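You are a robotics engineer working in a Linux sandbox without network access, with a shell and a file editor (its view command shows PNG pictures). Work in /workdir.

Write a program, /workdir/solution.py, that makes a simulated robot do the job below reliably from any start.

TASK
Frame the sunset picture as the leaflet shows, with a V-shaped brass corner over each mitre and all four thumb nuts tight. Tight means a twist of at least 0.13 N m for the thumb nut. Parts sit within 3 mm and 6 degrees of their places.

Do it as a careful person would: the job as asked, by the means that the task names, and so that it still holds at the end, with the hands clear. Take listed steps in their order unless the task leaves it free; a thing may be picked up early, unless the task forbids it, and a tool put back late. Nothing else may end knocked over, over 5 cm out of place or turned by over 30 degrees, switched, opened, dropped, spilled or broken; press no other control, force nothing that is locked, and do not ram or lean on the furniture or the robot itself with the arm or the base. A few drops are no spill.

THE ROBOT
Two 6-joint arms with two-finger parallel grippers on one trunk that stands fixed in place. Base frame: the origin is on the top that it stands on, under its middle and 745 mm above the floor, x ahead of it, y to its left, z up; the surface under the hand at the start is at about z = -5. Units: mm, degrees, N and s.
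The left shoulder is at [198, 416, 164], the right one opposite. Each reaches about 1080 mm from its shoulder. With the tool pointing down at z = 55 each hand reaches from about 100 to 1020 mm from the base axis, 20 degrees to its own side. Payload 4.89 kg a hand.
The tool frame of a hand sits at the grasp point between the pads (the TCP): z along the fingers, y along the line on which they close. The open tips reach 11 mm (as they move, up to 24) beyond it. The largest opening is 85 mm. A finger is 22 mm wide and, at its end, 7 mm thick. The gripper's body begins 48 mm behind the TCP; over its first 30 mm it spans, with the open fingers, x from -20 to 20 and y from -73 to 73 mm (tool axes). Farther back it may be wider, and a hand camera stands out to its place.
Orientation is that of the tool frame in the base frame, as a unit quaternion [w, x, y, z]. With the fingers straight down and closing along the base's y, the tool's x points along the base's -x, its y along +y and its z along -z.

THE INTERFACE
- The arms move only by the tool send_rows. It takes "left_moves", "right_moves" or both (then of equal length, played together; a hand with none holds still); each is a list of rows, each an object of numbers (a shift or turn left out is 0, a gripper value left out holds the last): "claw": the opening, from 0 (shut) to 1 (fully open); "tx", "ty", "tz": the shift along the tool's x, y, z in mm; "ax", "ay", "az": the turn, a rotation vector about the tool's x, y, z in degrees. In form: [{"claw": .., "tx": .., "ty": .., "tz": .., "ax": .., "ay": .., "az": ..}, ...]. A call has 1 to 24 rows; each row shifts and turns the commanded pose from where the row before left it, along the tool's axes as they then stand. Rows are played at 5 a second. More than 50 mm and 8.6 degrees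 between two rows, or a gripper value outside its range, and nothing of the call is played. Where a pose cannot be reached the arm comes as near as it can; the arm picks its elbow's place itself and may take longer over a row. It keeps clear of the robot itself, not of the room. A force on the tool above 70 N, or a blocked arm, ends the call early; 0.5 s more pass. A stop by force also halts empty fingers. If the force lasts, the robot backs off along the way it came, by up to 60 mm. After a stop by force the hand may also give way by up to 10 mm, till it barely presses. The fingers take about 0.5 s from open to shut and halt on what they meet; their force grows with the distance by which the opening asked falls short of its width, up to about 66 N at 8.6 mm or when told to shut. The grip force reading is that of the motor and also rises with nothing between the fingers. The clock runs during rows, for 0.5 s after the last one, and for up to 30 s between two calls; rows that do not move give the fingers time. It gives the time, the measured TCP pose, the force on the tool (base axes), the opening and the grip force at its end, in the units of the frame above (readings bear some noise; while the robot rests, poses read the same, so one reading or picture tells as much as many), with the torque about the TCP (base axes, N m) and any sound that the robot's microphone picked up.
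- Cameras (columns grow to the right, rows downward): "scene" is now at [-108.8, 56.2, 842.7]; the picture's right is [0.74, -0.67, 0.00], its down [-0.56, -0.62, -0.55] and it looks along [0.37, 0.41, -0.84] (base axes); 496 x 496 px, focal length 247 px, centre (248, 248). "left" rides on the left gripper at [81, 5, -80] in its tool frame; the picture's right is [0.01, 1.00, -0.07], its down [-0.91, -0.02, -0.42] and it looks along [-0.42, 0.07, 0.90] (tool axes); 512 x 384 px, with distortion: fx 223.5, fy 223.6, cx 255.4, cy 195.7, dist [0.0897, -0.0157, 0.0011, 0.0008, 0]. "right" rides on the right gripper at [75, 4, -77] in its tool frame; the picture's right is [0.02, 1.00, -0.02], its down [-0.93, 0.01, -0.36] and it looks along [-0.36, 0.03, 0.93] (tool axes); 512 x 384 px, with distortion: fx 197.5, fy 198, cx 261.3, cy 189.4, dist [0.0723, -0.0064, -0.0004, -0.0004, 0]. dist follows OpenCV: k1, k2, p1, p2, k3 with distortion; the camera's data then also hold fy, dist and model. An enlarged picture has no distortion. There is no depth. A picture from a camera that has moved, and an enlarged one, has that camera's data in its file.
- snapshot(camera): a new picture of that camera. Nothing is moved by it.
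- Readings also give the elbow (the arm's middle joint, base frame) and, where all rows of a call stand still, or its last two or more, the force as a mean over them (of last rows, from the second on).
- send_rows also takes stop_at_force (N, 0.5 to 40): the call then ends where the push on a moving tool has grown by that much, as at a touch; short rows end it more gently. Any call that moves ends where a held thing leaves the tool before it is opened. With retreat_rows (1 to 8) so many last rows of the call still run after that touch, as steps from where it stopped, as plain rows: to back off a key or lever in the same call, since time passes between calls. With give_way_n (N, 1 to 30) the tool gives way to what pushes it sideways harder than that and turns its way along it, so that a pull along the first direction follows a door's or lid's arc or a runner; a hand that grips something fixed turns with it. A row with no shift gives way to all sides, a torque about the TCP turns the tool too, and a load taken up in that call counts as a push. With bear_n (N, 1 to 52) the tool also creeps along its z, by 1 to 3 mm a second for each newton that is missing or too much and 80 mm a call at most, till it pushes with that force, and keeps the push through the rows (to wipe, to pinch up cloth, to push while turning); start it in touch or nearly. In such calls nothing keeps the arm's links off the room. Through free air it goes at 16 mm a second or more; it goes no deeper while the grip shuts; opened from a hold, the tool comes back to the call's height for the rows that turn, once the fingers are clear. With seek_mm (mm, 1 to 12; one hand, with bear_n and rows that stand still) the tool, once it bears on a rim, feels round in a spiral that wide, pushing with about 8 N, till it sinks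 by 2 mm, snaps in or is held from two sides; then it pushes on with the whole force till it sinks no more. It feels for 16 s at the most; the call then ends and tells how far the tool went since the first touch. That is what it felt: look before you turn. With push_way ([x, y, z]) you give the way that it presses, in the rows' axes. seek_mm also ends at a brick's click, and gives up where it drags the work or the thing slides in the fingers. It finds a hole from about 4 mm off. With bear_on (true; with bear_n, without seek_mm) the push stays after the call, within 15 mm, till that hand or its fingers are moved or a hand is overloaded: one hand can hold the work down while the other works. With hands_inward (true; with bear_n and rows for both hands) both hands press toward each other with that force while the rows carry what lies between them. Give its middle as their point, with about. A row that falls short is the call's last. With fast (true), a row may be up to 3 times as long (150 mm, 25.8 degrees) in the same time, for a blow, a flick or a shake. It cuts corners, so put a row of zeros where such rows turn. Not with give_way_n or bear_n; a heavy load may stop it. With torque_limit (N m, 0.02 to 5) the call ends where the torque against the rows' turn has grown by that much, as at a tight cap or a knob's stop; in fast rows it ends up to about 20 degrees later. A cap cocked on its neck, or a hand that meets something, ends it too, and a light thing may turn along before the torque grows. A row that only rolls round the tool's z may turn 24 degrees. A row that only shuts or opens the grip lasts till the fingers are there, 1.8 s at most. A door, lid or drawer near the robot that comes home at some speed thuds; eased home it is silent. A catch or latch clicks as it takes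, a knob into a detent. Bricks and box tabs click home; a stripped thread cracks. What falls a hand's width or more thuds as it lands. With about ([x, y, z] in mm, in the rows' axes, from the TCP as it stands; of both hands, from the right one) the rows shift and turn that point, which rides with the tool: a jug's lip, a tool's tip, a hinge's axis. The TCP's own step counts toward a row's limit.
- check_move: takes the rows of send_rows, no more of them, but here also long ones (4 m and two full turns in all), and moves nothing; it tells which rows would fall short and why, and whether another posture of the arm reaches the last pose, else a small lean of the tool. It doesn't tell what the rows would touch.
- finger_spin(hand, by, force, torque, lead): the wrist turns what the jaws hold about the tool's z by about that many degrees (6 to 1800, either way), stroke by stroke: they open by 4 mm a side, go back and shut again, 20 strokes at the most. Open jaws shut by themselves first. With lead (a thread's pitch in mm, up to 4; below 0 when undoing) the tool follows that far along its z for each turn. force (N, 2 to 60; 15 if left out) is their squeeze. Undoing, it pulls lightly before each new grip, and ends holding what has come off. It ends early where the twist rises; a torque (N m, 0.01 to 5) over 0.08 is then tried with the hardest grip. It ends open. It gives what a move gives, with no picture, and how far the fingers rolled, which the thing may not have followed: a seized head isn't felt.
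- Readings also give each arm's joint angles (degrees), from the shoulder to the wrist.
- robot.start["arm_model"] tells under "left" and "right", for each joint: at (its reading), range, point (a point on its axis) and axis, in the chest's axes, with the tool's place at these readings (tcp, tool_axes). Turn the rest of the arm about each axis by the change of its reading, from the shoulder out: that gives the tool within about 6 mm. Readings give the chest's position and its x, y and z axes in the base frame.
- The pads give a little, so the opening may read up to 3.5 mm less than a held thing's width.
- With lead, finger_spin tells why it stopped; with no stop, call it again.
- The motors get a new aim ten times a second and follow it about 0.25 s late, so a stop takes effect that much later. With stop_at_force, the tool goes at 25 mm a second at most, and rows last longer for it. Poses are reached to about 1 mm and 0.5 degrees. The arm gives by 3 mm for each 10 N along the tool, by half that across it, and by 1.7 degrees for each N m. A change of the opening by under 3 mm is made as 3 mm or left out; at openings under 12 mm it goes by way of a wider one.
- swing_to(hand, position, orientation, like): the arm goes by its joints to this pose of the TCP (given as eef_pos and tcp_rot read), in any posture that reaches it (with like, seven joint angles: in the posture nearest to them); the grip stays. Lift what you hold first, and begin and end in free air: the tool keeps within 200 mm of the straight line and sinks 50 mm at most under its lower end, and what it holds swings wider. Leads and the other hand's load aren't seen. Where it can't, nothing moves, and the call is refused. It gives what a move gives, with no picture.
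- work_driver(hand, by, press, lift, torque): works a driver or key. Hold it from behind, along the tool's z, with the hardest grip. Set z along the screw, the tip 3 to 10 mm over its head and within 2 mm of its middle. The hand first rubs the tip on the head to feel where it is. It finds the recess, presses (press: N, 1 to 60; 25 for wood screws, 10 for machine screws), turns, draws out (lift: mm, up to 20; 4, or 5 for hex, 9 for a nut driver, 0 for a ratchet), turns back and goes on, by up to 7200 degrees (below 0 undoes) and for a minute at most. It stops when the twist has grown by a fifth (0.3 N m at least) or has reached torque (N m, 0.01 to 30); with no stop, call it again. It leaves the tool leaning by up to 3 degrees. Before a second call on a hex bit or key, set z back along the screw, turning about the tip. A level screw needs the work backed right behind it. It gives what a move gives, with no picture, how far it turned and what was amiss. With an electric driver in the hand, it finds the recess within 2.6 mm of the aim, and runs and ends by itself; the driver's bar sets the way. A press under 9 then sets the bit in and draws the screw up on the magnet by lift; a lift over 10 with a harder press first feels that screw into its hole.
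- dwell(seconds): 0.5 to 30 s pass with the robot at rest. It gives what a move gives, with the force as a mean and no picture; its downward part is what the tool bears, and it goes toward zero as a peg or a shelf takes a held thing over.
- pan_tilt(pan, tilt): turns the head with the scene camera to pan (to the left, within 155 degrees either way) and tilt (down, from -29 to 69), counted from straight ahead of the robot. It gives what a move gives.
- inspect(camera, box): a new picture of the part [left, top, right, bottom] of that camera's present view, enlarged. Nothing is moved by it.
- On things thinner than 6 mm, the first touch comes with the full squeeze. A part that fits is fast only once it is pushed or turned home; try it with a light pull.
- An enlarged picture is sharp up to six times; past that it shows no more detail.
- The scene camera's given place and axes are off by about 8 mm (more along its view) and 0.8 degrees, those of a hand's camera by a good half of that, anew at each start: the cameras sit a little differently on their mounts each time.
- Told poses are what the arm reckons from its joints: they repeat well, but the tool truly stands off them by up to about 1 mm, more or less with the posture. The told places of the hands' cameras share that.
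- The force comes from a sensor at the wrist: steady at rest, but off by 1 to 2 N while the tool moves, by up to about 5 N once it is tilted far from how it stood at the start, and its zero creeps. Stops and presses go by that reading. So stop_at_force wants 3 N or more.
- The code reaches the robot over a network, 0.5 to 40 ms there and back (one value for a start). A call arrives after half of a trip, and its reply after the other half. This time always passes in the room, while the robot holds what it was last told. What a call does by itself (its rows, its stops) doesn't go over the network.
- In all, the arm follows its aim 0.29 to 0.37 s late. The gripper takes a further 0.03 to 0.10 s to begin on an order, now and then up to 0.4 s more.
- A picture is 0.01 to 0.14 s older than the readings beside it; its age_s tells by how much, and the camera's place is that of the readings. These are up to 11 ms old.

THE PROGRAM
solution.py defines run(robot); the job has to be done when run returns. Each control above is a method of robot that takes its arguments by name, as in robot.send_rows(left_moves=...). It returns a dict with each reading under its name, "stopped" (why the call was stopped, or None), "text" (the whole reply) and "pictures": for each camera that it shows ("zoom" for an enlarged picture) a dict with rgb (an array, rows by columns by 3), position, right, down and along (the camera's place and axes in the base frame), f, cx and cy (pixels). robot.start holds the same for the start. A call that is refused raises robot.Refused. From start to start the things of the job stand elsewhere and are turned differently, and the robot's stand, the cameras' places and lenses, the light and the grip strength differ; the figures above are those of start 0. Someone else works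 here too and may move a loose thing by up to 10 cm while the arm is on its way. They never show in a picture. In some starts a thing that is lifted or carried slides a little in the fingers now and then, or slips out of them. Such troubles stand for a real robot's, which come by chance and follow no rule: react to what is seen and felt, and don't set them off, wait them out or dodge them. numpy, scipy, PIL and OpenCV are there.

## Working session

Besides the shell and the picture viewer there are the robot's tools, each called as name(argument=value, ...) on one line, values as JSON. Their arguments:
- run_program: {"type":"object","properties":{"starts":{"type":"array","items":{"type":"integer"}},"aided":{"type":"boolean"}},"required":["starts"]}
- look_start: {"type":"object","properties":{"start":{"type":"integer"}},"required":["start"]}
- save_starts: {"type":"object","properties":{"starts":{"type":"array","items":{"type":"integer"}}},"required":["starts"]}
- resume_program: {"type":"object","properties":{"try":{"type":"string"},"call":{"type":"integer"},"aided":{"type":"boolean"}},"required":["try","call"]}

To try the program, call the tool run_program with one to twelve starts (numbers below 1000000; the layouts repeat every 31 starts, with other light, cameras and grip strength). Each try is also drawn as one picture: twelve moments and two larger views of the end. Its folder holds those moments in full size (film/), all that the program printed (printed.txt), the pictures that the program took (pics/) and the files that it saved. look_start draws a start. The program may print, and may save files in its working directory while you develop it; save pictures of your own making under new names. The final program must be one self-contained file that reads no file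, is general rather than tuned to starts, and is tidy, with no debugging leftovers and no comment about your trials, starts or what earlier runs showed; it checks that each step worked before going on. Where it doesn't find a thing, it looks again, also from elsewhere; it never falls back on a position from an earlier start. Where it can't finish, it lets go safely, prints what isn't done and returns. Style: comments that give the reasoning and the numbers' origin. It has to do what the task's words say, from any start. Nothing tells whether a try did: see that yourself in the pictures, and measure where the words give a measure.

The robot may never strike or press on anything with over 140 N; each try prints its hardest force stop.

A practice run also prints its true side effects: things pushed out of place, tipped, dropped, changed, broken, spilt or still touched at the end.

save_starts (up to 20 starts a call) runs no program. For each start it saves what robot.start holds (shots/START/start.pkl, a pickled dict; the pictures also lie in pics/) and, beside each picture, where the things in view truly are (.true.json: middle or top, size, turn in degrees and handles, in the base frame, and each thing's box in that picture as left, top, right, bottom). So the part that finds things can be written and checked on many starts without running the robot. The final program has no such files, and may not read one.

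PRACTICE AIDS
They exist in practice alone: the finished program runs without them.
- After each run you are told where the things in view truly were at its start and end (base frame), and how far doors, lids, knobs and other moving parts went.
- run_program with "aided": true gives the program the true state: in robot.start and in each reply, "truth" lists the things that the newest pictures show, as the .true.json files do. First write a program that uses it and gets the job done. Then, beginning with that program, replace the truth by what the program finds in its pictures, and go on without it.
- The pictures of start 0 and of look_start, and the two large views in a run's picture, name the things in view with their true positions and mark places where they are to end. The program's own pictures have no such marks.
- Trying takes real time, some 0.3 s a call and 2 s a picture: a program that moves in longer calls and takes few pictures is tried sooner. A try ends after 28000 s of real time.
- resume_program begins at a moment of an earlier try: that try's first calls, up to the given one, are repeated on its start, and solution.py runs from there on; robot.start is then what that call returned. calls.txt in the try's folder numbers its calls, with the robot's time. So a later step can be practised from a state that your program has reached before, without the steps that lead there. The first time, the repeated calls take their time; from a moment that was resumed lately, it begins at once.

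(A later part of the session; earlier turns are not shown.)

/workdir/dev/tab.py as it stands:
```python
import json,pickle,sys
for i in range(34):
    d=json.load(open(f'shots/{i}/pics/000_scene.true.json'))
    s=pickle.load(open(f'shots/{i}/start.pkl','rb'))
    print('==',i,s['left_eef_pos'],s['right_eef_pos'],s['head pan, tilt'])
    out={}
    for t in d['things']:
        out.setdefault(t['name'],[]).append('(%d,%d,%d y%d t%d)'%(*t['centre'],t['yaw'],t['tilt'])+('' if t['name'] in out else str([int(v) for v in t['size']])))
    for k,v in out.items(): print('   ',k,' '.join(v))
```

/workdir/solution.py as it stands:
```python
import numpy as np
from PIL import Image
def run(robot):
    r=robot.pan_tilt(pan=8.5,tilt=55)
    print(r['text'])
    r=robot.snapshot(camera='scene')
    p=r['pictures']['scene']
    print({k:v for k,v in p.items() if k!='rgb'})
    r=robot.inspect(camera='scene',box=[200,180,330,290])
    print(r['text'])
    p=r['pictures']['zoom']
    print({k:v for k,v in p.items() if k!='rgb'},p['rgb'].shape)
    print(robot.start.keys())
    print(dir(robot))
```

```bash
cd /workdir; ls -R runs/004_start1; cat runs/004_start1/calls.txt; sed -i "s/t\['yaw'\],t\['tilt'\]/t.get('yaw',999),t.get('tilt',999)/; s/('' if t\['name'\] in out else/('' if len(out[t['name']]) else/" dev/tab.py; python3 dev/tab.py > dev/tab.txt; grep -E "==|panel|picture|pane |leaflet|rest|rack" dev/tab.txt | head -180; cut -d'(' -f1 dev/tab.txt | grep -v == | sort | uniq -c
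```

```text
runs/004_start1:
calls.txt
film
film.png
pics
printed.txt
solution.py

runs/004_start1/film:
00_0s.png
01_0s.png
02_0s.png
03_1s.png
04_1s.png
05_1s.png
06_1s.png
07_1s.png
08_1s.png
09_1s.png
10_1s.png
11_1s.png

runs/004_start1/pics:
000_left.json
000_left.png
000_right.json
000_right.png
000_scene.json
000_scene.png
002_scene.json
002_scene.png
003_zoom.json
003_zoom.png
1 1.1 s pan_tilt
2 1.2 s snapshot
3 1.2 s inspect
== 0 [207.1, 919.4, 331.1] [382.6, 67.9, 300.7] [47.7, 56.7]
    frame back panel (211,660,21 y88 t0)[250, 198, 51]
    sunset picture (259,1066,80 y-178 t90)[210, 158, 3]
    clear pane (257,1113,80 y-178 t90)[210, 158, 3]
== 1 [558.6, 52.1, 315.0] [503.8, -359.0, 239.6] [8.5, 64.2]
    frame back panel (220,27,18 y-7 t0)[226, 179, 46]
    sunset picture (283,461,72 y-175 t90)[190, 142, 3]
== 2 [551.5, 286.8, 270.4] [537.2, -161.5, 275.7] [18.1, 63.3]
    frame back panel (375,185,24 y-91 t0)[248, 196, 50]
    clear pane (367,583,83 y-4 t90)[208, 156, 3]
    framing leaflet (636,85,128 y-94 t0)[409, 188, 258]
== 3 [573.8, 226.6, 294.1] [523.0, -202.6, 240.9] [17.4, 65.4]
    frame back panel (268,107,18 y-90 t0)[230, 182, 47]
    framing leaflet (619,74,121 y-88 t0)[400, 184, 253]
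    corner rest (316,-299,1 y-90 t0)[58, 333, 12]
== 4 [632.2, 194.4, 298.4] [491.8, -269.8, 281.3] [8.3, 67.1]
    frame back panel (298,21,23 y68 t0)[227, 180, 46]
    sunset picture (345,534,77 y-6 t90)[191, 143, 3]
    clear pane (340,491,77 y-6 t90)[191, 143, 3]
    framing leaflet (592,-26,136 y-96 t0)[431, 197, 272]
== 5 [510.9, 231.9, 242.8] [519.3, -213.2, 240.5] [14.7, 60.1]
    frame back panel (295,126,21 y-89 t0)[248, 196, 50]
    sunset picture (294,527,80 y180 t90)[208, 156, 3]
    framing leaflet (603,43,133 y-90 t0)[436, 200, 276]
== 6 [515.6, 399.5, 237.1] [474.6, 18.4, 271.5] [29.8, 57.7]
      6     black spacer 
      6     brass corner 
      3     clear pane 
      1     corner rest 
      6     cream window mount 
      6     frame back panel 
      4     framing leaflet 
      6     long frame rail 
      6     short frame rail 
      4     sunset picture 
      6     thumb nut Traceback (most recent call last):
  File "/workdir/dev/tab.py", line 8, in <module>
    out.setdefault(t['name'],[]).append('(%d,%d,%d y%d t%d)'%(*t['centre'],t.get('yaw',999),t.get('tilt',999))+('' if len(out[t['name']]) else str([int(v) for v in t['size']])))
                                                                                                                                                                    ~^^^^^^^^
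KeyError: 'size'
```

```bash
cd /workdir; sed -i "s/t\['size'\]/t.get('size',[])/" dev/tab.py; python3 dev/tab.py > dev/tab.txt; grep -E "==|panel|picture|pane |leaflet|rest|rack" dev/tab.txt | sed -n 24,200p; cut -d'(' -f1 dev/tab.txt | grep -v == | sort | uniq -c; grep -h -o '"name": "[^"]*"' -r shots --include=*.true.json | sort | uniq -c; python3 -c "
import json
d=json.load(open('shots/6/pics/000_scene.true.json'))
for t in d['things']:
    if 'size' not in t: print(t)
"
```

```text
    framing leaflet (603,43,133 y-90 t0)[436, 200, 276]
== 6 [515.6, 399.5, 237.1] [474.6, 18.4, 271.5] [29.8, 57.7]
    frame back panel (264,324,20 y-82 t0)[221, 175, 45]
    framing leaflet (611,165,125 y-87 t0)[406, 186, 256]
== 7 [549.7, 112.8, 309.1] [562.1, -419.6, 250.7] [8.0, 56.0]
    frame back panel (358,67,22 y-98 t0)[241, 190, 49]
    sunset picture (400,505,80 y-7 t90)[202, 152, 3]
    clear pane (394,460,80 y-7 t90)[202, 152, 3]
== 8 [634.2, 471.3, 307.1] [558.6, -54.6, 283.3] [24.9, 68.8]
    frame back panel (255,203,20 y-6 t0)[239, 189, 48]
    sunset picture (294,630,77 y-177 t90)[200, 150, 3]
    clear pane (292,675,77 y-177 t90)[200, 150, 3]
== 9 [500.0, 254.4, 271.3] [647.9, -275.3, 274.4] [13.3, 67.4]
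    frame back panel (257,62,20 y-177 t0)[228, 180, 46]
    sunset picture (298,529,74 y-180 t90)[191, 143, 3]
    clear pane (297,572,74 y-180 t90)[191, 143, 3]
== 10 [560.2, -34.7, 306.4] [430.8, -453.5, 335.4] [4.1, 68.7]
    frame back panel (284,9,23 y-90 t0)[225, 178, 46]
    framing leaflet (591,-41,129 y-87 t0)[409, 188, 258]
    corner rest (343,-431,5 y-112 t0)[51, 296, 11]
== 11 [160.2, 801.0, 294.9] [474.4, 17.8, 298.2] [42.7, 64.1]
    frame back panel (319,588,17 y-14 t0)[238, 188, 48]
    sunset picture (410,991,73 y-6 t90)[200, 150, 3]
    clear pane (415,1035,73 y-6 t90)[200, 150, 3]
== 12 [463.4, 540.5, 329.5] [386.3, 41.5, 336.7] [29.2, 47.4]
    frame back panel (546,645,18 y-48 t0)[246, 195, 50]
    sunset picture (877,918,77 y-38 t90)[207, 155, 3]
    clear pane (893,965,77 y-38 t90)[207, 155, 3]
== 13 [434.2, 480.0, 285.3] [466.6, 89.3, 247.5] [37.0, 60.7]
    frame back panel (292,380,16 y-93 t0)[236, 186, 48]
    sunset picture (312,823,72 y-1 t90)[198, 148, 3]
== 14 [540.2, 149.5, 285.1] [526.2, -381.1, 301.8] [8.0, 65.8]
    frame back panel (327,63,16 y-91 t0)[250, 198, 51]
    sunset picture (283,469,75 y4 t90)[210, 157, 3]
    framing leaflet (623,7,116 y-86 t0)[399, 183, 252]
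== 15 [594.1, 217.2, 301.7] [531.2, -353.3, 313.4] [9.3, 67.8]
    frame back panel (317,144,13 y-10 t0)[223, 176, 45]
    sunset picture (391,504,66 y-6 t90)[187, 140, 3]
    clear pane (396,546,66 y-6 t90)[187, 140, 3]
== 16 [548.4, 119.4, 256.7] [566.0, -446.2, 302.7] [1.9, 64.3]
    frame back panel (355,6,21 y-92 t0)[223, 177, 45]
    sunset picture (382,426,75 y-6 t90)[188, 141, 3]
    clear pane (387,468,75 y-6 t90)[188, 141, 3]
    framing leaflet (634,-112,135 y-97 t0)[432, 198, 273]
    mount rest (494,296,4 y-70 t0)[102, 315, 11]
== 17 [657.7, 284.7, 287.0] [650.7, -253.3, 301.1] [19.4, 68.8]
    frame back panel (313,172,16 y177 t0)[224, 177, 45]
    sunset picture (291,562,70 y-180 t90)[188, 141, 3]
    clear pane (291,605,70 y-180 t90)[188, 141, 3]
    framing leaflet (599,43,129 y-87 t0)[428, 196, 271]
== 18 [552.2, 98.6, 328.0] [637.5, -394.3, 247.6] [7.3, 57.0]
    frame back panel (309,67,25 y-90 t0)[256, 203, 52]
    sunset picture (354,475,86 y178 t90)[215, 161, 3]
    clear pane (355,523,86 y178 t90)[215, 161, 3]
    framing leaflet (624,-111,135 y-95 t0)[429, 197, 271]
== 19 [575.7, 659.2, 339.6] [611.4, -273.7, 305.9] [17.4, 61.7]
    frame back panel (300,128,19 y-75 t0)[245, 194, 50]
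    sunset picture (262,581,78 y7 t90)[206, 154, 3]
    clear pane (268,535,78 y7 t90)[206, 154, 3]
== 20 [634.3, 319.3, 323.7] [541.2, -148.6, 338.9] [16.3, 61.3]
    frame back panel (332,183,19 y168 t0)[237, 187, 48]
    sunset picture (385,623,75 y-4 t90)[199, 149, 3]
    clear pane (382,579,75 y-4 t90)[199, 149, 3]
== 21 [401.8, 543.3, 277.7] [387.7, 24.6, 323.8] [23.6, 57.7]
    frame back panel (347,299,22 y-86 t0)[243, 192, 49]
    sunset picture (326,764,80 y1 t90)[204, 153, 3]
    clear pane (327,719,80 y1 t90)[204, 153, 3]
    mount rest (390,617,3 y-69 t0)[102, 316, 12]
== 22 [474.0, 21.1, 278.4] [653.5, -282.2, 272.2] [9.7, 66.5]
    frame back panel (280,15,16 y-179 t0)[247, 195, 50]
    sunset picture (257,512,75 y6 t90)[208, 156, 3]
    clear pane (262,465,75 y6 t90)[208, 156, 3]
== 23 [612.2, 73.2, 270.1] [463.1, -317.2, 270.2] [9.4, 66.8]
    frame back panel (330,78,23 y-85 t0)[230, 182, 47]
    framing leaflet (615,-36,135 y-94 t0)[429, 197, 271]
    corner rest (307,-352,5 y-89 t0)[57, 324, 11]
== 24 [553.8, 221.9, 348.0] [602.9, -161.3, 322.4] [21.9, 60.8]
    frame back panel (304,164,26 y-85 t0)[256, 202, 52]
    framing leaflet (633,114,128 y-85 t0)[407, 187, 257]
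    corner rest (505,-236,6 y-94 t0)[51, 293, 13]
== 25 [561.0, -2.4, 324.2] [582.0, -556.3, 258.0] [5.6, 68.0]
    frame back panel (232,-16,24 y-93 t0)[240, 190, 49]
    sunset picture (303,415,81 y180 t90)[202, 151, 3]
    framing leaflet (616,-75,129 y-92 t0)[409, 188, 258]
== 26 [504.1, 245.9, 331.5] [522.2, -205.3, 242.8] [13.1, 65.5]
    frame back panel (221,141,19 y178 t0)[230, 182, 47]
    sunset picture (385,528,74 y-6 t90)[193, 145, 3]
    clear pane (385,572,74 y-6 t90)[193, 145, 3]
== 27 [552.5, 228.8, 273.3] [591.2, -256.2, 330.7] [17.2, 66.3]
    frame back panel (340,141,24 y-92 t0)[258, 204, 52]
    sunset picture (375,596,86 y-5 t90)[217, 162, 3]
    clear pane (371,548,86 y-5 t90)[217, 162, 3]
== 28 [475.4, 500.1, 311.3] [474.3, -16.7, 340.6] [22.7, 63.2]
    frame back panel (272,236,20 y-11 t0)[232, 183, 47]
    sunset picture (382,646,75 y-6 t90)[195, 146, 3]
    clear pane (386,690,75 y-6 t90)[195, 146, 3]
== 29 [474.2, 31.5, 298.8] [615.1, -398.3, 266.2] [2.2, 56.3]
    frame back panel (242,21,21 y174 t0)[234, 185, 47]
    sunset picture (379,433,77 y173 t90)[197, 147, 3]
    clear pane (384,477,77 y173 t90)[197, 147, 3]
    framing leaflet (633,-109,129 y-97 t0)[418, 192, 264]
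== 30 [551.3, 105.0, 260.6] [559.7, -483.4, 296.1] [6.0, 60.4]
    frame back panel (328,44,22 y-81 t0)[235, 186, 48]
    clear pane (282,438,78 y6 t90)[197, 148, 3]
    framing leaflet (644,-9,134 y-84 t0)[429, 197, 271]
== 31 [207.0, 920.8, 264.2] [465.5, 90.9, 246.3] [37.6, 52.9]
    frame back panel (211,660,21 y88 t0)[250, 198, 51]
    sunset picture (259,1066,80 y-178 t90)[210, 158, 3]
    clear pane (257,1113,80 y-178 t90)[210, 158, 3]
== 32 [546.8, 126.1, 342.0] [483.3, -413.1, 285.4] [6.8, 65.9]
    frame back panel (220,27,18 y-7 t0)[226, 179, 46]
    sunset picture (283,461,72 y-175 t90)[190, 142, 3]
    clear pane (279,503,72 y-175 t90)[190, 142, 3]
== 33 [679.8, 340.8, 253.3] [536.8, -163.3, 242.7] [16.8, 64.4]
    frame back panel (375,185,24 y-91 t0)[248, 196, 50]
    sunset picture (371,630,83 y-4 t90)[208, 156, 3]
    clear pane (367,583,83 y-4 t90)[208, 156, 3]
     33     black spacer 
     34     brass corner 
     24     clear pane 
      4     corner rest 
     34     cream window mount 
      1     door lever 
      4     folded orange t-shirt 
     34     frame back panel 
     15     framing leaflet 
      4     light switch rocker 
     34     long frame rail 
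      2     mount rest 
     34     short frame rail 
     27     sunset picture 
     34     thumb nut 
     99 "name": "black spacer"
    381 "name": "brass corner"
     72 "name": "clear pane"
     12 "name": "corner rest"
    102 "name": "cream window mount"
      3 "name": "door lever"
     12 "name": "folded orange t-shirt"
    102 "name": "frame back panel"
     45 "name": "framing leaflet"
     12 "name": "light switch rocker"
    204 "name": "long frame rail"
      6 "name": "mount rest"
    204 "name": "short frame rail"
     81 "name": "sunset picture"
    297 "name": "thumb nut"
{'name': 'light switch rocker', 'centre': [695.0, 572.0, 450.0], 'handles': [[696.0, 572.0, 430.0]], 'moves': 'turns', 'axis': [0.04, -1.0, 0.0], 'pivot': [696.0, 572.0, 450.0], 'now': 7.0, 'shut_open': [-7.0, 7.0], 'box': [229, 92, 240, 109]}
```

View /workdir/runs/004_start1/pics/003_zoom.png

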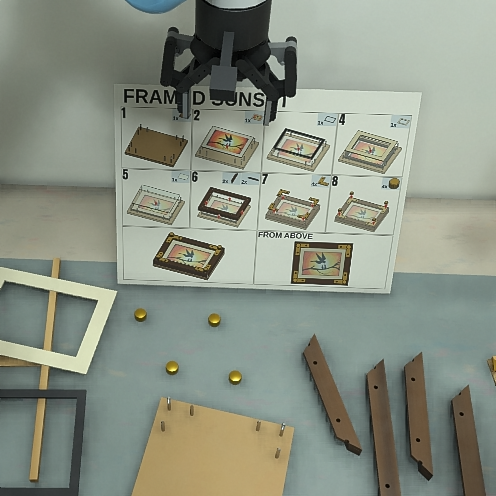

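View /workdir/runs/004_start1/film.png

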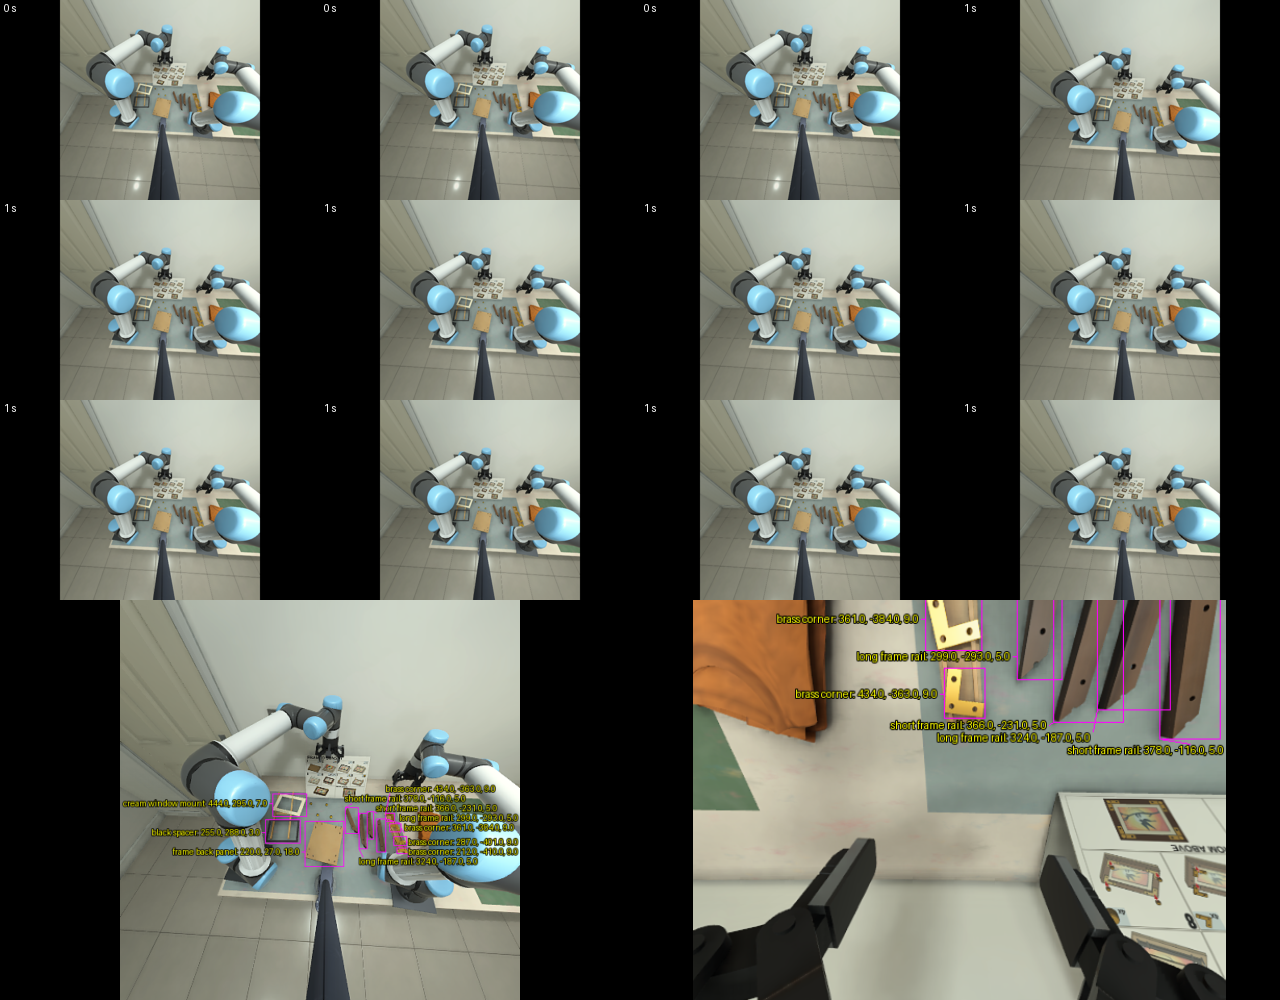

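```bash
cd /workdir; cat > dev/lib0.py <<'E'
import numpy as np, pickle, json
from scipy.spatial.transform import Rotation as Rot
def qR(q): return Rot.from_quat([q[1],q[2],q[3],q[0]]).as_matrix()
def Rq(R):
    q=Rot.from_matrix(R).as_quat(); return [float(q[3]),float(q[0]),float(q[1]),float(q[2])]
def rz(a): return Rot.from_euler('z',a,degrees=True).as_matrix()
def ry(a): return Rot.from_euler('y',a,degrees=True).as_matrix()
def rx(a): return Rot.from_euler('x',a,degrees=True).as_matrix()
DOWN=np.diag([-1.,1.,-1.])
class A:
    def __init__(s,robot):
        s.r=robot; s.last=robot.start
    def pose(s,h): return np.array(s.last[h+'_eef_pos'],float), qR(s.last[h+'_tcp_rot'])
    def rows(s,p0,R0,p1,R1,step=45,astep=8):
        rv=Rot.from_matrix(R0.T@R1).as_rotvec()
        n=int(max(1,np.ceil(np.linalg.norm(p1-p0)/step),np.ceil(np.degrees(np.linalg.norm(rv))/astep)))
        out=[];R=R0
        for i in range(n):
            t=R.T@(p1-p0)/n; a=np.degrees(rv)/n
            out.append(dict(tx=t[0],ty=t[1],tz=t[2],ax=a[0],ay=a[1],az=a[2]))
            R=R@Rot.from_rotvec(rv/n).as_matrix()
        return [{k:float(v) for k,v in r.items()} for r in out]
    def go(s,h,p,R=None,claw=None,step=45,astep=8,**kw):
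        p0,R0=s.pose(h); R=R0 if R is None else R
        rows=s.rows(p0,R0,np.array(p,float),R,step,astep)
        if claw is not None: rows[0]['claw']=claw
        for i in range(0,len(rows),24):
            s.last=s.r.send_rows(**{h+'_moves':rows[i:i+24]},**kw)
            if s.last['stopped']: print('STOP',s.last['stopped']); break
        p1,R1=s.pose(h)
        print(h,'go',np.round(p,1),'at',p1,'ang err %.2f'%np.degrees(np.linalg.norm(Rot.from_matrix(R.T@R1).as_rotvec())),s.last[h+'_joint angles'],s.last[h+'_force'])
        return s.last
E
cat dev/lib0.py > solution.py; cat >> solution.py <<'E'
def run(robot):
    a=A(robot)
    r=a.go('left',[420,0,330],DOWN)
    print(r['text']); print(r.keys(), r['pictures'].keys())
    a.go('left',[450,-10,230],ry(-35)@DOWN)
    r=robot.snapshot(camera='left')
    print(r['text'])
    for b in ([100,0,256,130],[256,0,412,130],[100,100,256,230],[256,100,412,230],[100,200,256,330],[256,200,412,330]):
        r=robot.inspect(camera='left',box=b)
        print(r['text'], r['pictures']['zoom']['rgb'].shape)
E
```

```text
(no output)
```

run_program(starts=[1], aided=true)

```text
start 1: the program ran to its end; ended at 4 s after 9 calls; force stops 0; side effects: none; picture: runs/005_start1/film.png
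truly, at the start (base frame, mm): frame back panel middle [220.0, 27.0, 18.0], turned -7.0 degrees; sunset picture middle [283.0, 461.0, 72.0], turned -175.0 degrees; black spacer middle [255.0, 288.0, 3.0], turned -83.0 degrees; cream window mount middle [444.0, 295.0, 7.0], turned -96.0 degrees; long frame rail middle [299.0, -293.0, 5.0], turned 3.0 degrees; short frame rail middle [366.0, -231.0, 5.0], turned 1.0 degrees; long frame rail middle [324.0, -187.0, 5.0], turned 5.0 degrees; short frame rail middle [378.0, -116.0, 5.0], turned 21.0 degrees; brass corner middle [212.0, -410.0, 9.0], turned 116.0 degrees; brass corner middle [287.0, -401.0, 9.0], turned -66.0 degrees; brass corner middle [361.0, -384.0, 9.0], turned 108.0 degrees; brass corner middle [434.0, -363.0, 9.0], turned 89.0 degrees; thumb nut middle [477.0, 47.0, 1.0], turned -77.0 degrees; thumb nut middle [388.0, 8.0, 1.0], turned 107.0 degrees; thumb nut middle [392.0, 95.0, 1.0], turned 150.0 degrees; thumb nut middle [472.0, 153.0, 1.0], turned 52.0 degrees
truly, at the end (base frame, mm): frame back panel middle [220.0, 27.0, 18.0], turned -7.0 degrees; sunset picture middle [283.0, 461.0, 72.0], turned -175.0 degrees; black spacer middle [255.0, 288.0, 3.0], turned -83.0 degrees; cream window mount middle [444.0, 295.0, 7.0], turned -96.0 degrees; clear pane middle [279.0, 503.0, 72.0], turned -175.0 degrees; long frame rail middle [299.0, -293.0, 5.0], turned 3.0 degrees; short frame rail middle [366.0, -231.0, 5.0], turned 1.0 degrees; long frame rail middle [324.0, -187.0, 5.0], turned 5.0 degrees; short frame rail middle [378.0, -116.0, 5.0], turned 21.0 degrees; brass corner middle [212.0, -410.0, 9.0], turned 116.0 degrees; brass corner middle [287.0, -401.0, 9.0], turned -66.0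 degrees; brass corner middle [361.0, -384.0, 9.0], turned 108.0 degrees; brass corner middle [434.0, -363.0, 9.0], turned 89.0 degrees; thumb nut middle [477.0, 47.0, 1.0], turned -77.0 degrees; thumb nut middle [472.0, 153.0, 1.0], turned 52.0 degrees; framing leaflet middle [634.0, 4.0, 122.0], turned -85.0 degrees
left go [420   0 330] at [4.195e+02 4.000e-01 3.300e+02] ang err 0.16 [35.4, 6.0, 0.0, 86.2, 92.2, 90.1, 35.4] [0.2, 1.2, 0.3]
time: 1.5
left_eef_pos: [419.5, 0.4, 330.0]
left_tcp_rot: [0.001, 0.0, 1.0, 0.001]
left_force: [0.2, 1.2, 0.3]
left_wrist_torque: [-0.17, 0.03, -0.01]
left_opening: 85.2
left_grip_force: 0.0
left_joint angles: [35.4, 6.0, 0.0, 86.2, 92.2, 90.1, 35.4]
left_elbow: [92.0, 389.0, 587.0]
right_eef_pos: [503.7, -359.0, 239.5]
right_tcp_rot: [0.0, 0.0, 1.0, 0.0]
right_force: [-0.1, 0.1, -0.1]
right_wrist_torque: [-0.01, -0.02, 0.0]
right_opening: 85.2
right_grip_force: 0.0
right_joint angles: [-9.6, -6.8, 0.0, 112.3, 105.5, 90.0, -9.6]
right_elbow: [12.0, -404.9, 586.0]
left joints allow a turn about the tool's z of: [210.0, -140.0]
chest position: [-0.1, -0.1, 163.8]
chest axes: [[1.0, 0.0, 0.0], [0.0, 1.0, 0.0], [0.0, 0.0, 1.0]]
head pan, tilt: [8.5, 64.2]
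dict_keys(['stopped', 'text', 'time', 'left_eef_pos', 'left_tcp_rot', 'left_force', 'left_wrist_torque', 'left_opening', 'left_grip_force', 'left_joint angles', 'left_elbow', 'right_eef_pos', 'right_tcp_rot', 'right_force', 'right_wrist_torque', 'right_opening', 'right_grip_force', 'right_joint angles', 'right_elbow', "left joints allow a turn about the tool's z of", 'chest position', 'chest axes', 'head pan, tilt', 'truth', 'pictures']) dict_keys([])
left go [450 -10 230] at [450.2 -10.6 230.3] ang err 0.45 [44.0, 7.4, 0.0, 113.4, 147.2, 113.2, 38.5] [-1.8, 0.7, 0.2]
taken
3.07 times; it has an f, cx and cy of its own (384, 512, 3)
3.08 times; it has an f, cx and cy of its own (384, 512, 3)
2.99 times; it has an f, cx and cy of its own (384, 512, 3)
2.99 times; it has an f, cx and cy of its own (384, 512, 3)
3.02 times; it has an f, cx and cy of its own (384, 512, 3)
3.03 times; it has an f, cx and cy of its own (384, 512, 3)
```

```bash
cd /workdir; ls runs/005_start1/pics; cat > dev/mont.py <<'E'
import sys
from PIL import Image, ImageDraw
import argparse
ap=argparse.ArgumentParser(); ap.add_argument('out'); ap.add_argument('files',nargs='+'); ap.add_argument('-c',type=int,default=3); ap.add_argument('-r',action='store_true'); ap.add_argument('-s',type=float,default=1)
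a=ap.parse_args()
ims=[Image.open(f).convert('RGB') for f in a.files]
if a.r: ims=[i.rotate(180) for i in ims]
if a.s!=1: ims=[i.resize((int(i.width*a.s),int(i.height*a.s)),Image.LANCZOS) for i in ims]
w=max(i.width for i in ims);h=max(i.height for i in ims)
n=len(ims);c=min(a.c,n);r=(n+c-1)//c
M=Image.new('RGB',(w*c,h*r))
for k,(i,f) in enumerate(zip(ims,a.files)):
    M.paste(i,((k%c)*w,(k//c)*h)); ImageDraw.Draw(M).text(((k%c)*w+3,(k//c)*h+3),f.split('/')[-1],fill=(255,0,255))
M.save(a.out)
E
cd runs/005_start1/pics; python3 /workdir/dev/mont.py /workdir/dev/m.png 003_left.png 009* 008* 007* 006* 005* 004* -r -c 3
```

```text
000_left.json
000_left.png
000_right.json
000_right.png
000_scene.json
000_scene.png
003_left.json
003_left.png
004_zoom.json
004_zoom.png
005_zoom.json
005_zoom.png
006_zoom.json
006_zoom.png
007_zoom.json
007_zoom.png
008_zoom.json
008_zoom.png
009_zoom.json
009_zoom.pngTraceback (most recent call last):
  File "/workdir/dev/mont.py", line 6, in <module>
    ims=[Image.open(f).convert('RGB') for f in a.files]
         ~~~~~~~~~~^^^
    raise UnidentifiedImageError(msg)
PIL.UnidentifiedImageError: cannot identify image file '009_zoom.json'
```

View /workdir/dev/m.png

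```text
The path /workdir/dev/m.png does not exist. Please provide a valid path.
```

```bash
cd /workdir/runs/005_start1/pics; python3 /workdir/dev/mont.py /workdir/dev/m.png 003_left.png 009*png 008*png 007*png 006*png 005*png 004*png -r -c 3
```

```text
(no output)
```

View /workdir/dev/m.png

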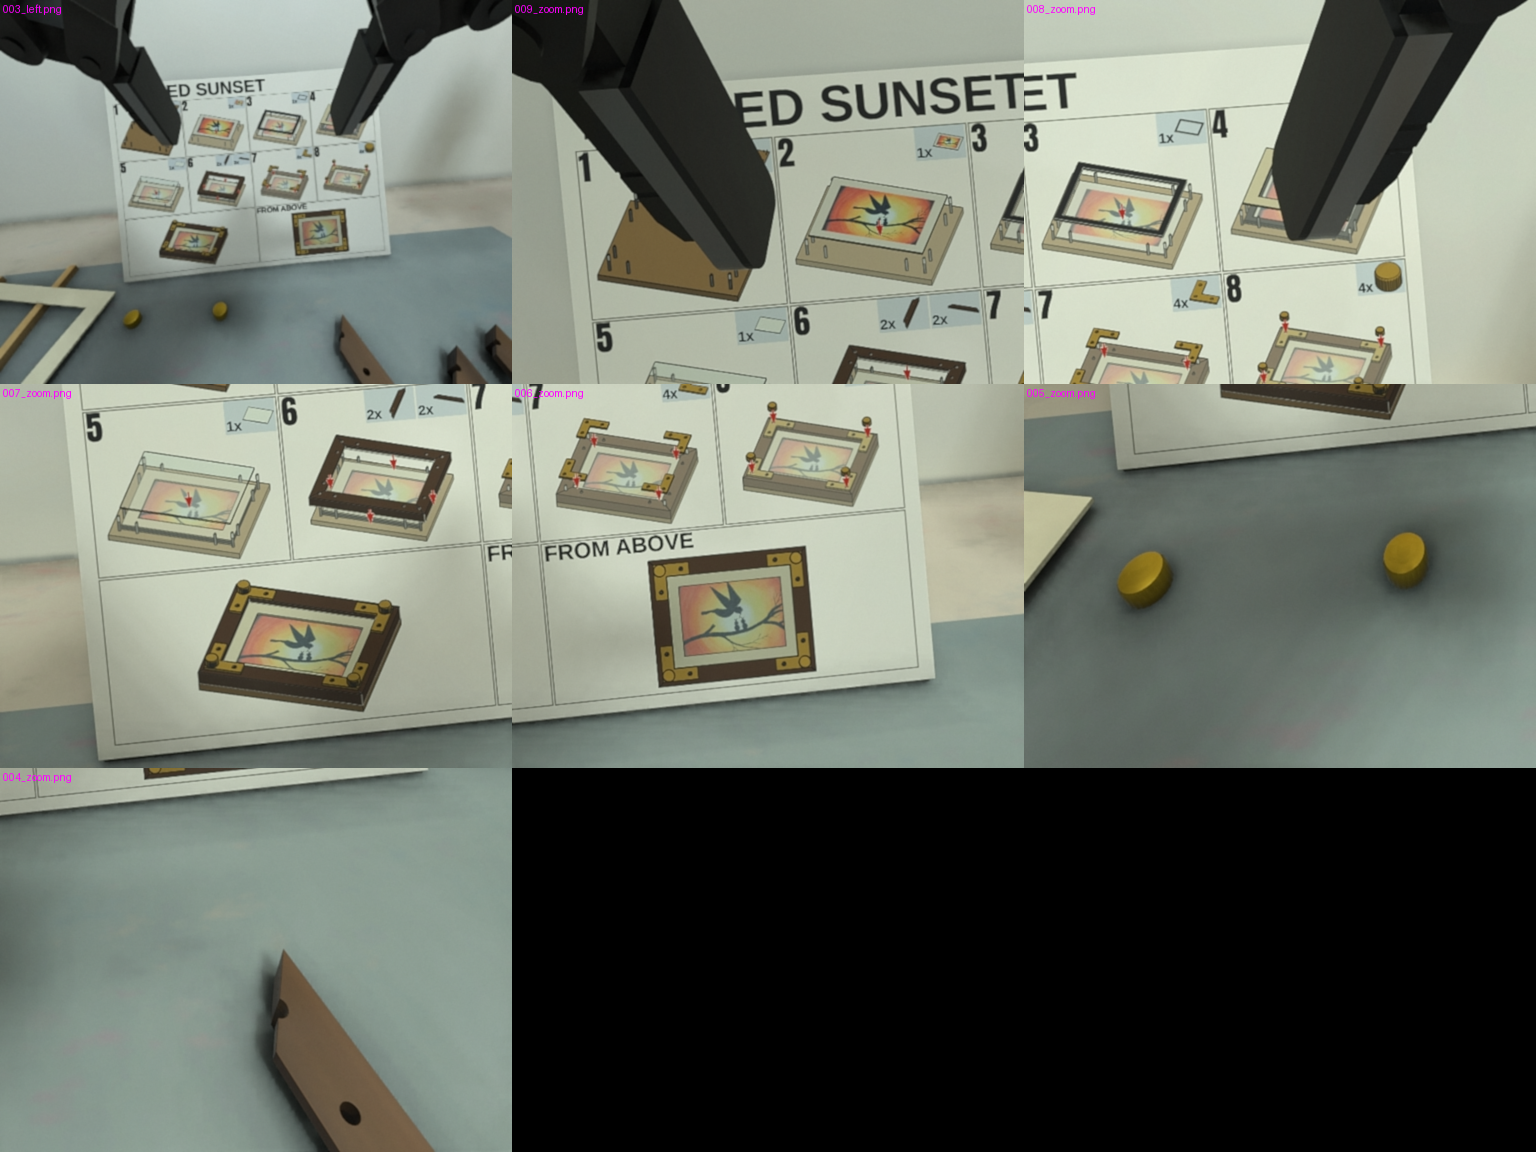

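```bash
cd /workdir; cat dev/lib0.py > solution.py; cat >> solution.py <<'E'
def proj(p,P):
    d=np.array(P,float)-p['position']
    return p['cx']+p['f']*d@p['right']/(d@p['along']), p['cy']+p['f']*d@p['down']/(d@p['along'])
def run(robot):
    a=A(robot)
    r=a.go('left',[420,0,330],DOWN)
    a.go('left',[480,-10,300],ry(-38)@DOWN)
    r=robot.snapshot(camera='left')
    for b in ([120,110,260,215],[250,110,390,215],[120,30,260,135],[250,30,390,135]):
        r=robot.inspect(camera='left',box=b)
    # panel
    a.go('left',[300,27,170],DOWN)
    r=robot.snapshot(camera='left')
    print(r.get('truth'))
    p=r['pictures']['left']
    for P in ([310,-55,15],[320,85,15],[130,-30,15],[150,110,15]):
        u,v=proj(p,P); robot.inspect(camera='left',box=[int(np.clip(x,0,m)) for x,m in zip((u-48,v-36,u+48,v+36),(512,384,512,384))])
    # sheets
    a.go('left',[420,290,230],DOWN)
    r=robot.snapshot(camera='left')
    robot.inspect(camera='left',box=[128,0,384,192])
    robot.inspect(camera='left',box=[128,100,384,292])
    a.go('left',[450,400,260],rz(90)@DOWN)
    r=robot.snapshot(camera='left')
    a.go('left',[450,400,260],rz(135)@ry(-25)@DOWN)
    r=robot.snapshot(camera='left')
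    robot.inspect(camera='left',box=[128,50,384,242])
    a.go('right',[400,-250,170],DOWN)
    r=robot.snapshot(camera='right')
    a.go('right',[400,-380,120],DOWN)
    r=robot.snapshot(camera='right')
    p=r['pictures']['right']
    for P in ([287,-401,9],[361,-384,9],[434,-363,9],[410,-287,15]):
        u,v=proj(p,P); robot.inspect(camera='right',box=[int(np.clip(x,0,m)) for x,m in zip((u-60,v-45,u+60,v+45),(512,384,512,384))])
E
```

```text
(no output)
```

run_program(starts=[1], aided=true)

```text
start 1: the program ran to its end; ended at 16 s after 30 calls; force stops 0; side effects: none; picture: runs/006_start1/film.png
truly, at the start (base frame, mm): frame back panel middle [220.0, 27.0, 18.0], turned -7.0 degrees; sunset picture middle [283.0, 461.0, 72.0], turned -175.0 degrees; black spacer middle [255.0, 288.0, 3.0], turned -83.0 degrees; cream window mount middle [444.0, 295.0, 7.0], turned -96.0 degrees; long frame rail middle [299.0, -293.0, 5.0], turned 3.0 degrees; short frame rail middle [366.0, -231.0, 5.0], turned 1.0 degrees; long frame rail middle [324.0, -187.0, 5.0], turned 5.0 degrees; short frame rail middle [378.0, -116.0, 5.0], turned 21.0 degrees; brass corner middle [212.0, -410.0, 9.0], turned 116.0 degrees; brass corner middle [287.0, -401.0, 9.0], turned -66.0 degrees; brass corner middle [361.0, -384.0, 9.0], turned 108.0 degrees; brass corner middle [434.0, -363.0, 9.0], turned 89.0 degrees; thumb nut middle [477.0, 47.0, 1.0], turned -77.0 degrees; thumb nut middle [388.0, 8.0, 1.0], turned 107.0 degrees; thumb nut middle [392.0, 95.0, 1.0], turned 150.0 degrees; thumb nut middle [472.0, 153.0, 1.0], turned 52.0 degrees
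truly, at the end (base frame, mm): frame back panel middle [220.0, 27.0, 18.0], turned -7.0 degrees; sunset picture middle [283.0, 461.0, 72.0], turned -175.0 degrees; black spacer middle [255.0, 288.0, 3.0], turned -83.0 degrees; cream window mount middle [444.0, 295.0, 7.0], turned -96.0 degrees; clear pane middle [279.0, 503.0, 72.0], turned -175.0 degrees; long frame rail middle [299.0, -293.0, 5.0], turned 3.0 degrees; short frame rail middle [366.0, -231.0, 5.0], turned 1.0 degrees; long frame rail middle [324.0, -187.0, 5.0], turned 5.0 degrees; short frame rail middle [378.0, -116.0, 5.0], turned 21.0 degrees; brass corner middle [287.0, -401.0, 9.0], turned -66.0 degrees; brass corner middle [361.0, -384.0, 9.0], turned 108.0 degrees; brass corner middle [434.0, -363.0, 9.0], turned 89.0 degrees; corner rest middle [328.0, -390.0, 1.0], turned -78.0 degrees; folded orange t-shirt middle [382.0, -632.0, 24.0]; folded orange t-shirt middle [389.0, -628.0, 5.0]; mount rest middle [374.0, 320.0, 0.0], turned -81.0 degrees
': [444.0, 295.0, 7.0], 'size': [190.0, 142.0, 3.0], 'yaw': -96.0, 'tilt': 0, 'foot_top_z': [6.0, 9.0]}, {'name': 'long frame rail', 'centre': [299.0, -293.0, 5.0], 'size': [226.0, 25.0, 21.0], 'yaw': 3.0, 'tilt': 0, 'foot_top_z': [-5.0, 16.0]}, {'name': 'short frame rail', 'centre': [366.0, -231.0, 5.0], 'size': [178.0, 25.0, 21.0], 'yaw': 1.0, 'tilt': 0, 'foot_top_z': [-5.0, 16.0]}, {'name': 'long frame rail', 'centre': [324.0, -187.0, 5.0], 'size': [226.0, 25.0, 21.0], 'yaw': 5.0, 'tilt': 0, 'foot_top_z': [-5.0, 16.0]}, {'name': 'short frame rail', 'centre': [378.0, -116.0, 5.0], 'size': [178.0, 25.0, 21.0], 'yaw': 21.0, 'tilt': 0, 'foot_top_z': [-5.0, 16.0]}, {'name': 'brass corner', 'centre': [212.0, -410.0, 9.0], 'size': [50.0, 50.0, 4.0], 'yaw':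 116.0, 'tilt': 0, 'foot_top_z': [7.0, 10.0]}, {'name': 'brass corner', 'centre': [287.0, -401.0, 9.0], 'size': [50.0, 50.0, 4.0], 'yaw': -66.0, 'tilt': 0, 'foot_top_z': [7.0, 10.0]}, {'name': 'brass corner', 'centre': [361.0, -384.0, 9.0], 'size': [50.0, 50.0, 4.0], 'yaw': 108.0, 'tilt': 0, 'foot_top_z': [7.0, 10.0]}, {'name': 'brass corner', 'centre': [434.0, -363.0, 9.0], 'size': [50.0, 50.0, 4.0], 'yaw': 89.0, 'tilt': 0, 'foot_top_z': [7.0, 10.0]}, {'name': 'thumb nut', 'centre': [477.0, 47.0, 1.0], 'size': [18.0, 18.0, 13.0], 'yaw': -77.0, 'tilt': 0, 'foot_top_z': [-5.0, 8.0]}, {'name': 'thumb nut', 'centre': [388.0, 8.0, 1.0], 'size': [18.0, 18.0, 13.0], 'yaw': 107.0, 'tilt': 0, 'foot_top_z': [-5.0, 8.0]}, {'name': 'thumb nut', 'centre': [392.0, 95.0, 1.0], 'size': [18.0, 18.0, 13.0], 'yaw': 150.0, 'tilt': 0, 'foot_top_z': [-5.0, 8.0]}, {'name': 'thumb nut', 'centre': [472.0, 153.0, 1.0], 'size': [18.0, 18.0, 13.0], 'yaw': 52.0, 'tilt': 0, 'foot_top_z': [-5.0, 8.0]}, {'name': 'corner rest', 'centre': [328.0, -390.0, 1.0], 'size': [51.0, 293.0, 12.0], 'yaw': -78.0, 'tilt': 0, 'foot_top_z': [-5.0, 7.0]}]
left go [420 290 230] at [419.9 290.7 230.9] ang err 0.20 [-0.7, -16.6, 0.0, 121.2, 104.6, 90.1, -0.8] [0.3, 0.2, 0.1]
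left go [450 400 260] at [450.  400.  259.7] ang err 0.11 [-17.2, -16.2, 0.0, 116.5, 100.2, 89.9, 72.8] [-0.6, 0.7, 0.2]
left go [450 400 260] at [449.9 399.2 259.7] ang err 0.39 [-5.0, -3.5, 0.0, 105.4, 85.0, 109.2, 133.0] [0.9, 0.3, 0.4]
right go [ 400 -250  170] at [ 399.4 -249.7  169.7] ang err 0.16 [6.1, -13.6, 0.0, 128.6, 115.0, 90.1, 6.1] [0.1, 0.0, 0.9]
right go [ 400 -380  120] at [ 399.9 -380.1  119.7] ang err 0.23 [-16.5, -15.7, 0.0, 138.4, 122.6, 89.8, -16.5] [0.0, -0.2, 0.3]
```

```bash
cd /workdir/runs/006_start1/pics; ls *png | tr '\n' ' '; python3 /workdir/dev/mont.py /workdir/dev/m.png 005*png 004*png 007*png 006*png -r -c 2 -s 1.5;  python3 /workdir/dev/mont.py /workdir/dev/m2.png 009*png 01[0-3]*png 015*png -c 3; python3 /workdir/dev/mont.py /workdir/dev/m3.png 01[6-9]*png 02*png 03*png -c 3
```

```text
000_left.png 000_right.png 000_scene.png 003_left.png 004_zoom.png 005_zoom.png 006_zoom.png 007_zoom.png 010_left.png 011_zoom.png 012_zoom.png 013_zoom.png 014_zoom.png 016_left.png 017_zoom.png 018_zoom.png 021_left.png 023_left.png 024_zoom.png 026_right.png 029_right.png 030_zoom.png 031_zoom.png 032_zoom.png 033_zoom.png Traceback (most recent call last):
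  File "/workdir/dev/mont.py", line 6, in <module>
    ims=[Image.open(f).convert('RGB') for f in a.files]
         ~~~~~~~~~~^^^
    fp = builtins.open(filename, "rb")
FileNotFoundError: [Errno 2] No such file or directory: '009*png'
```

View /workdir/dev/m.png

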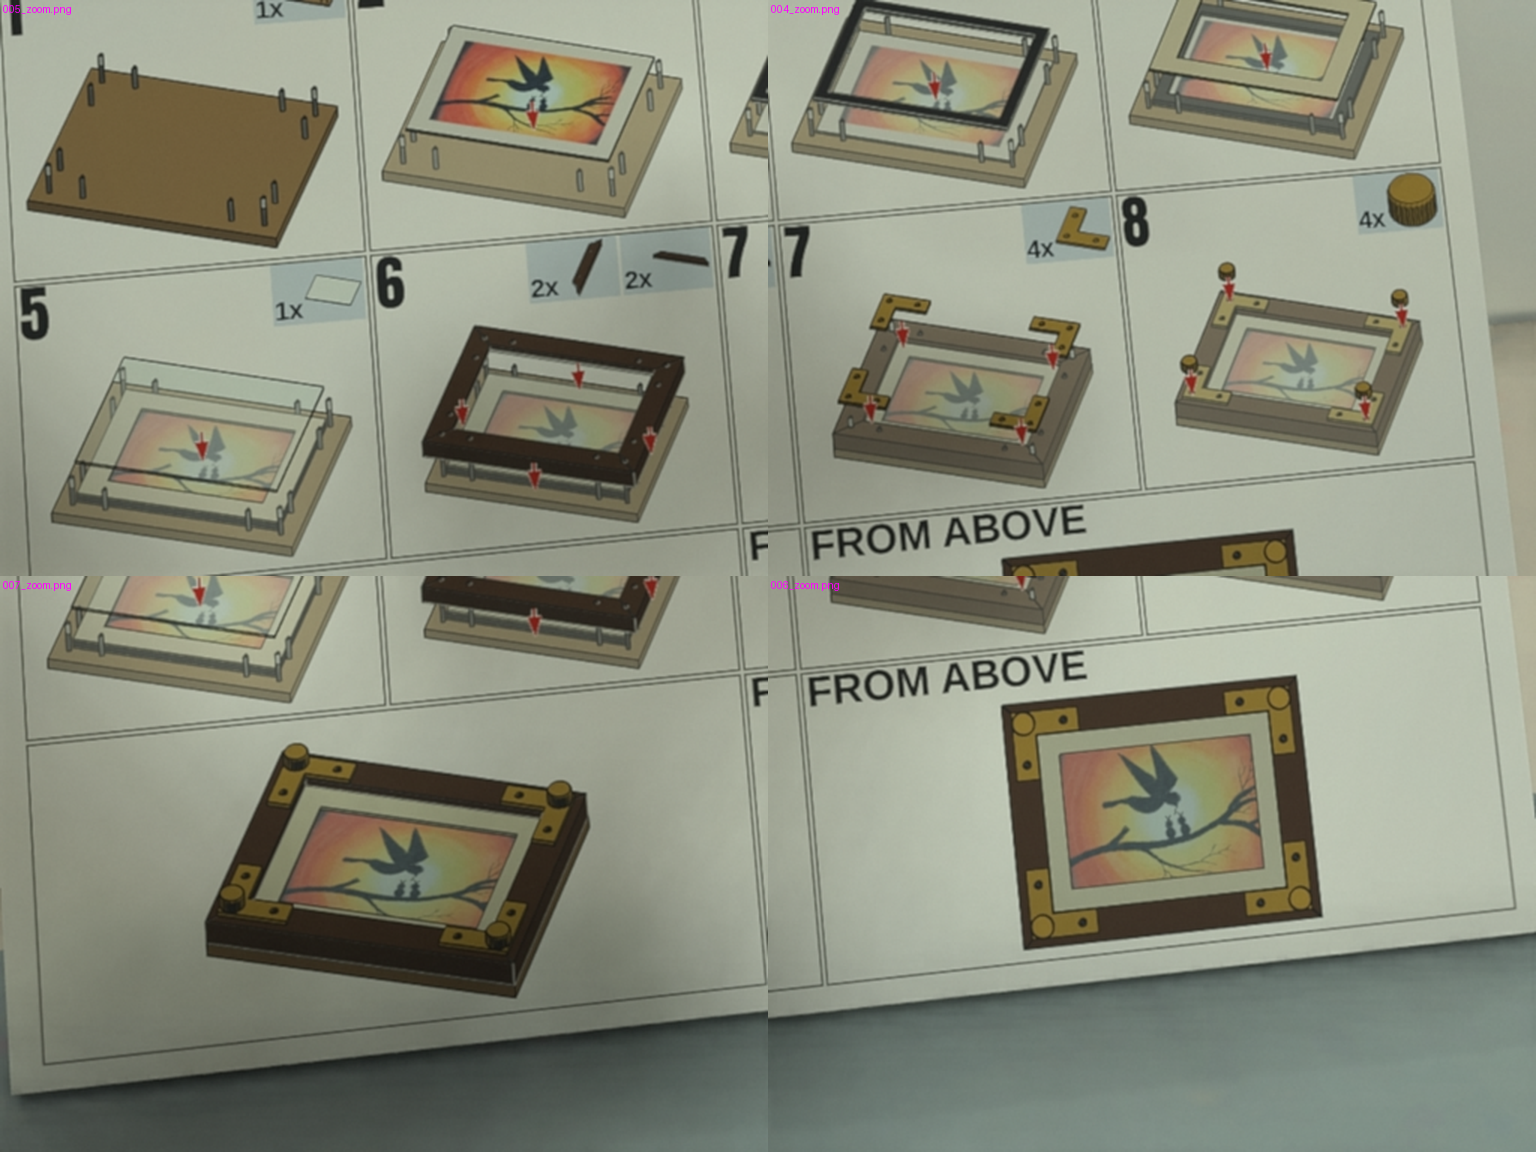

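View /workdir/dev/m2.png

```text
The path /workdir/dev/m2.png does not exist. Please provide a valid path.
```

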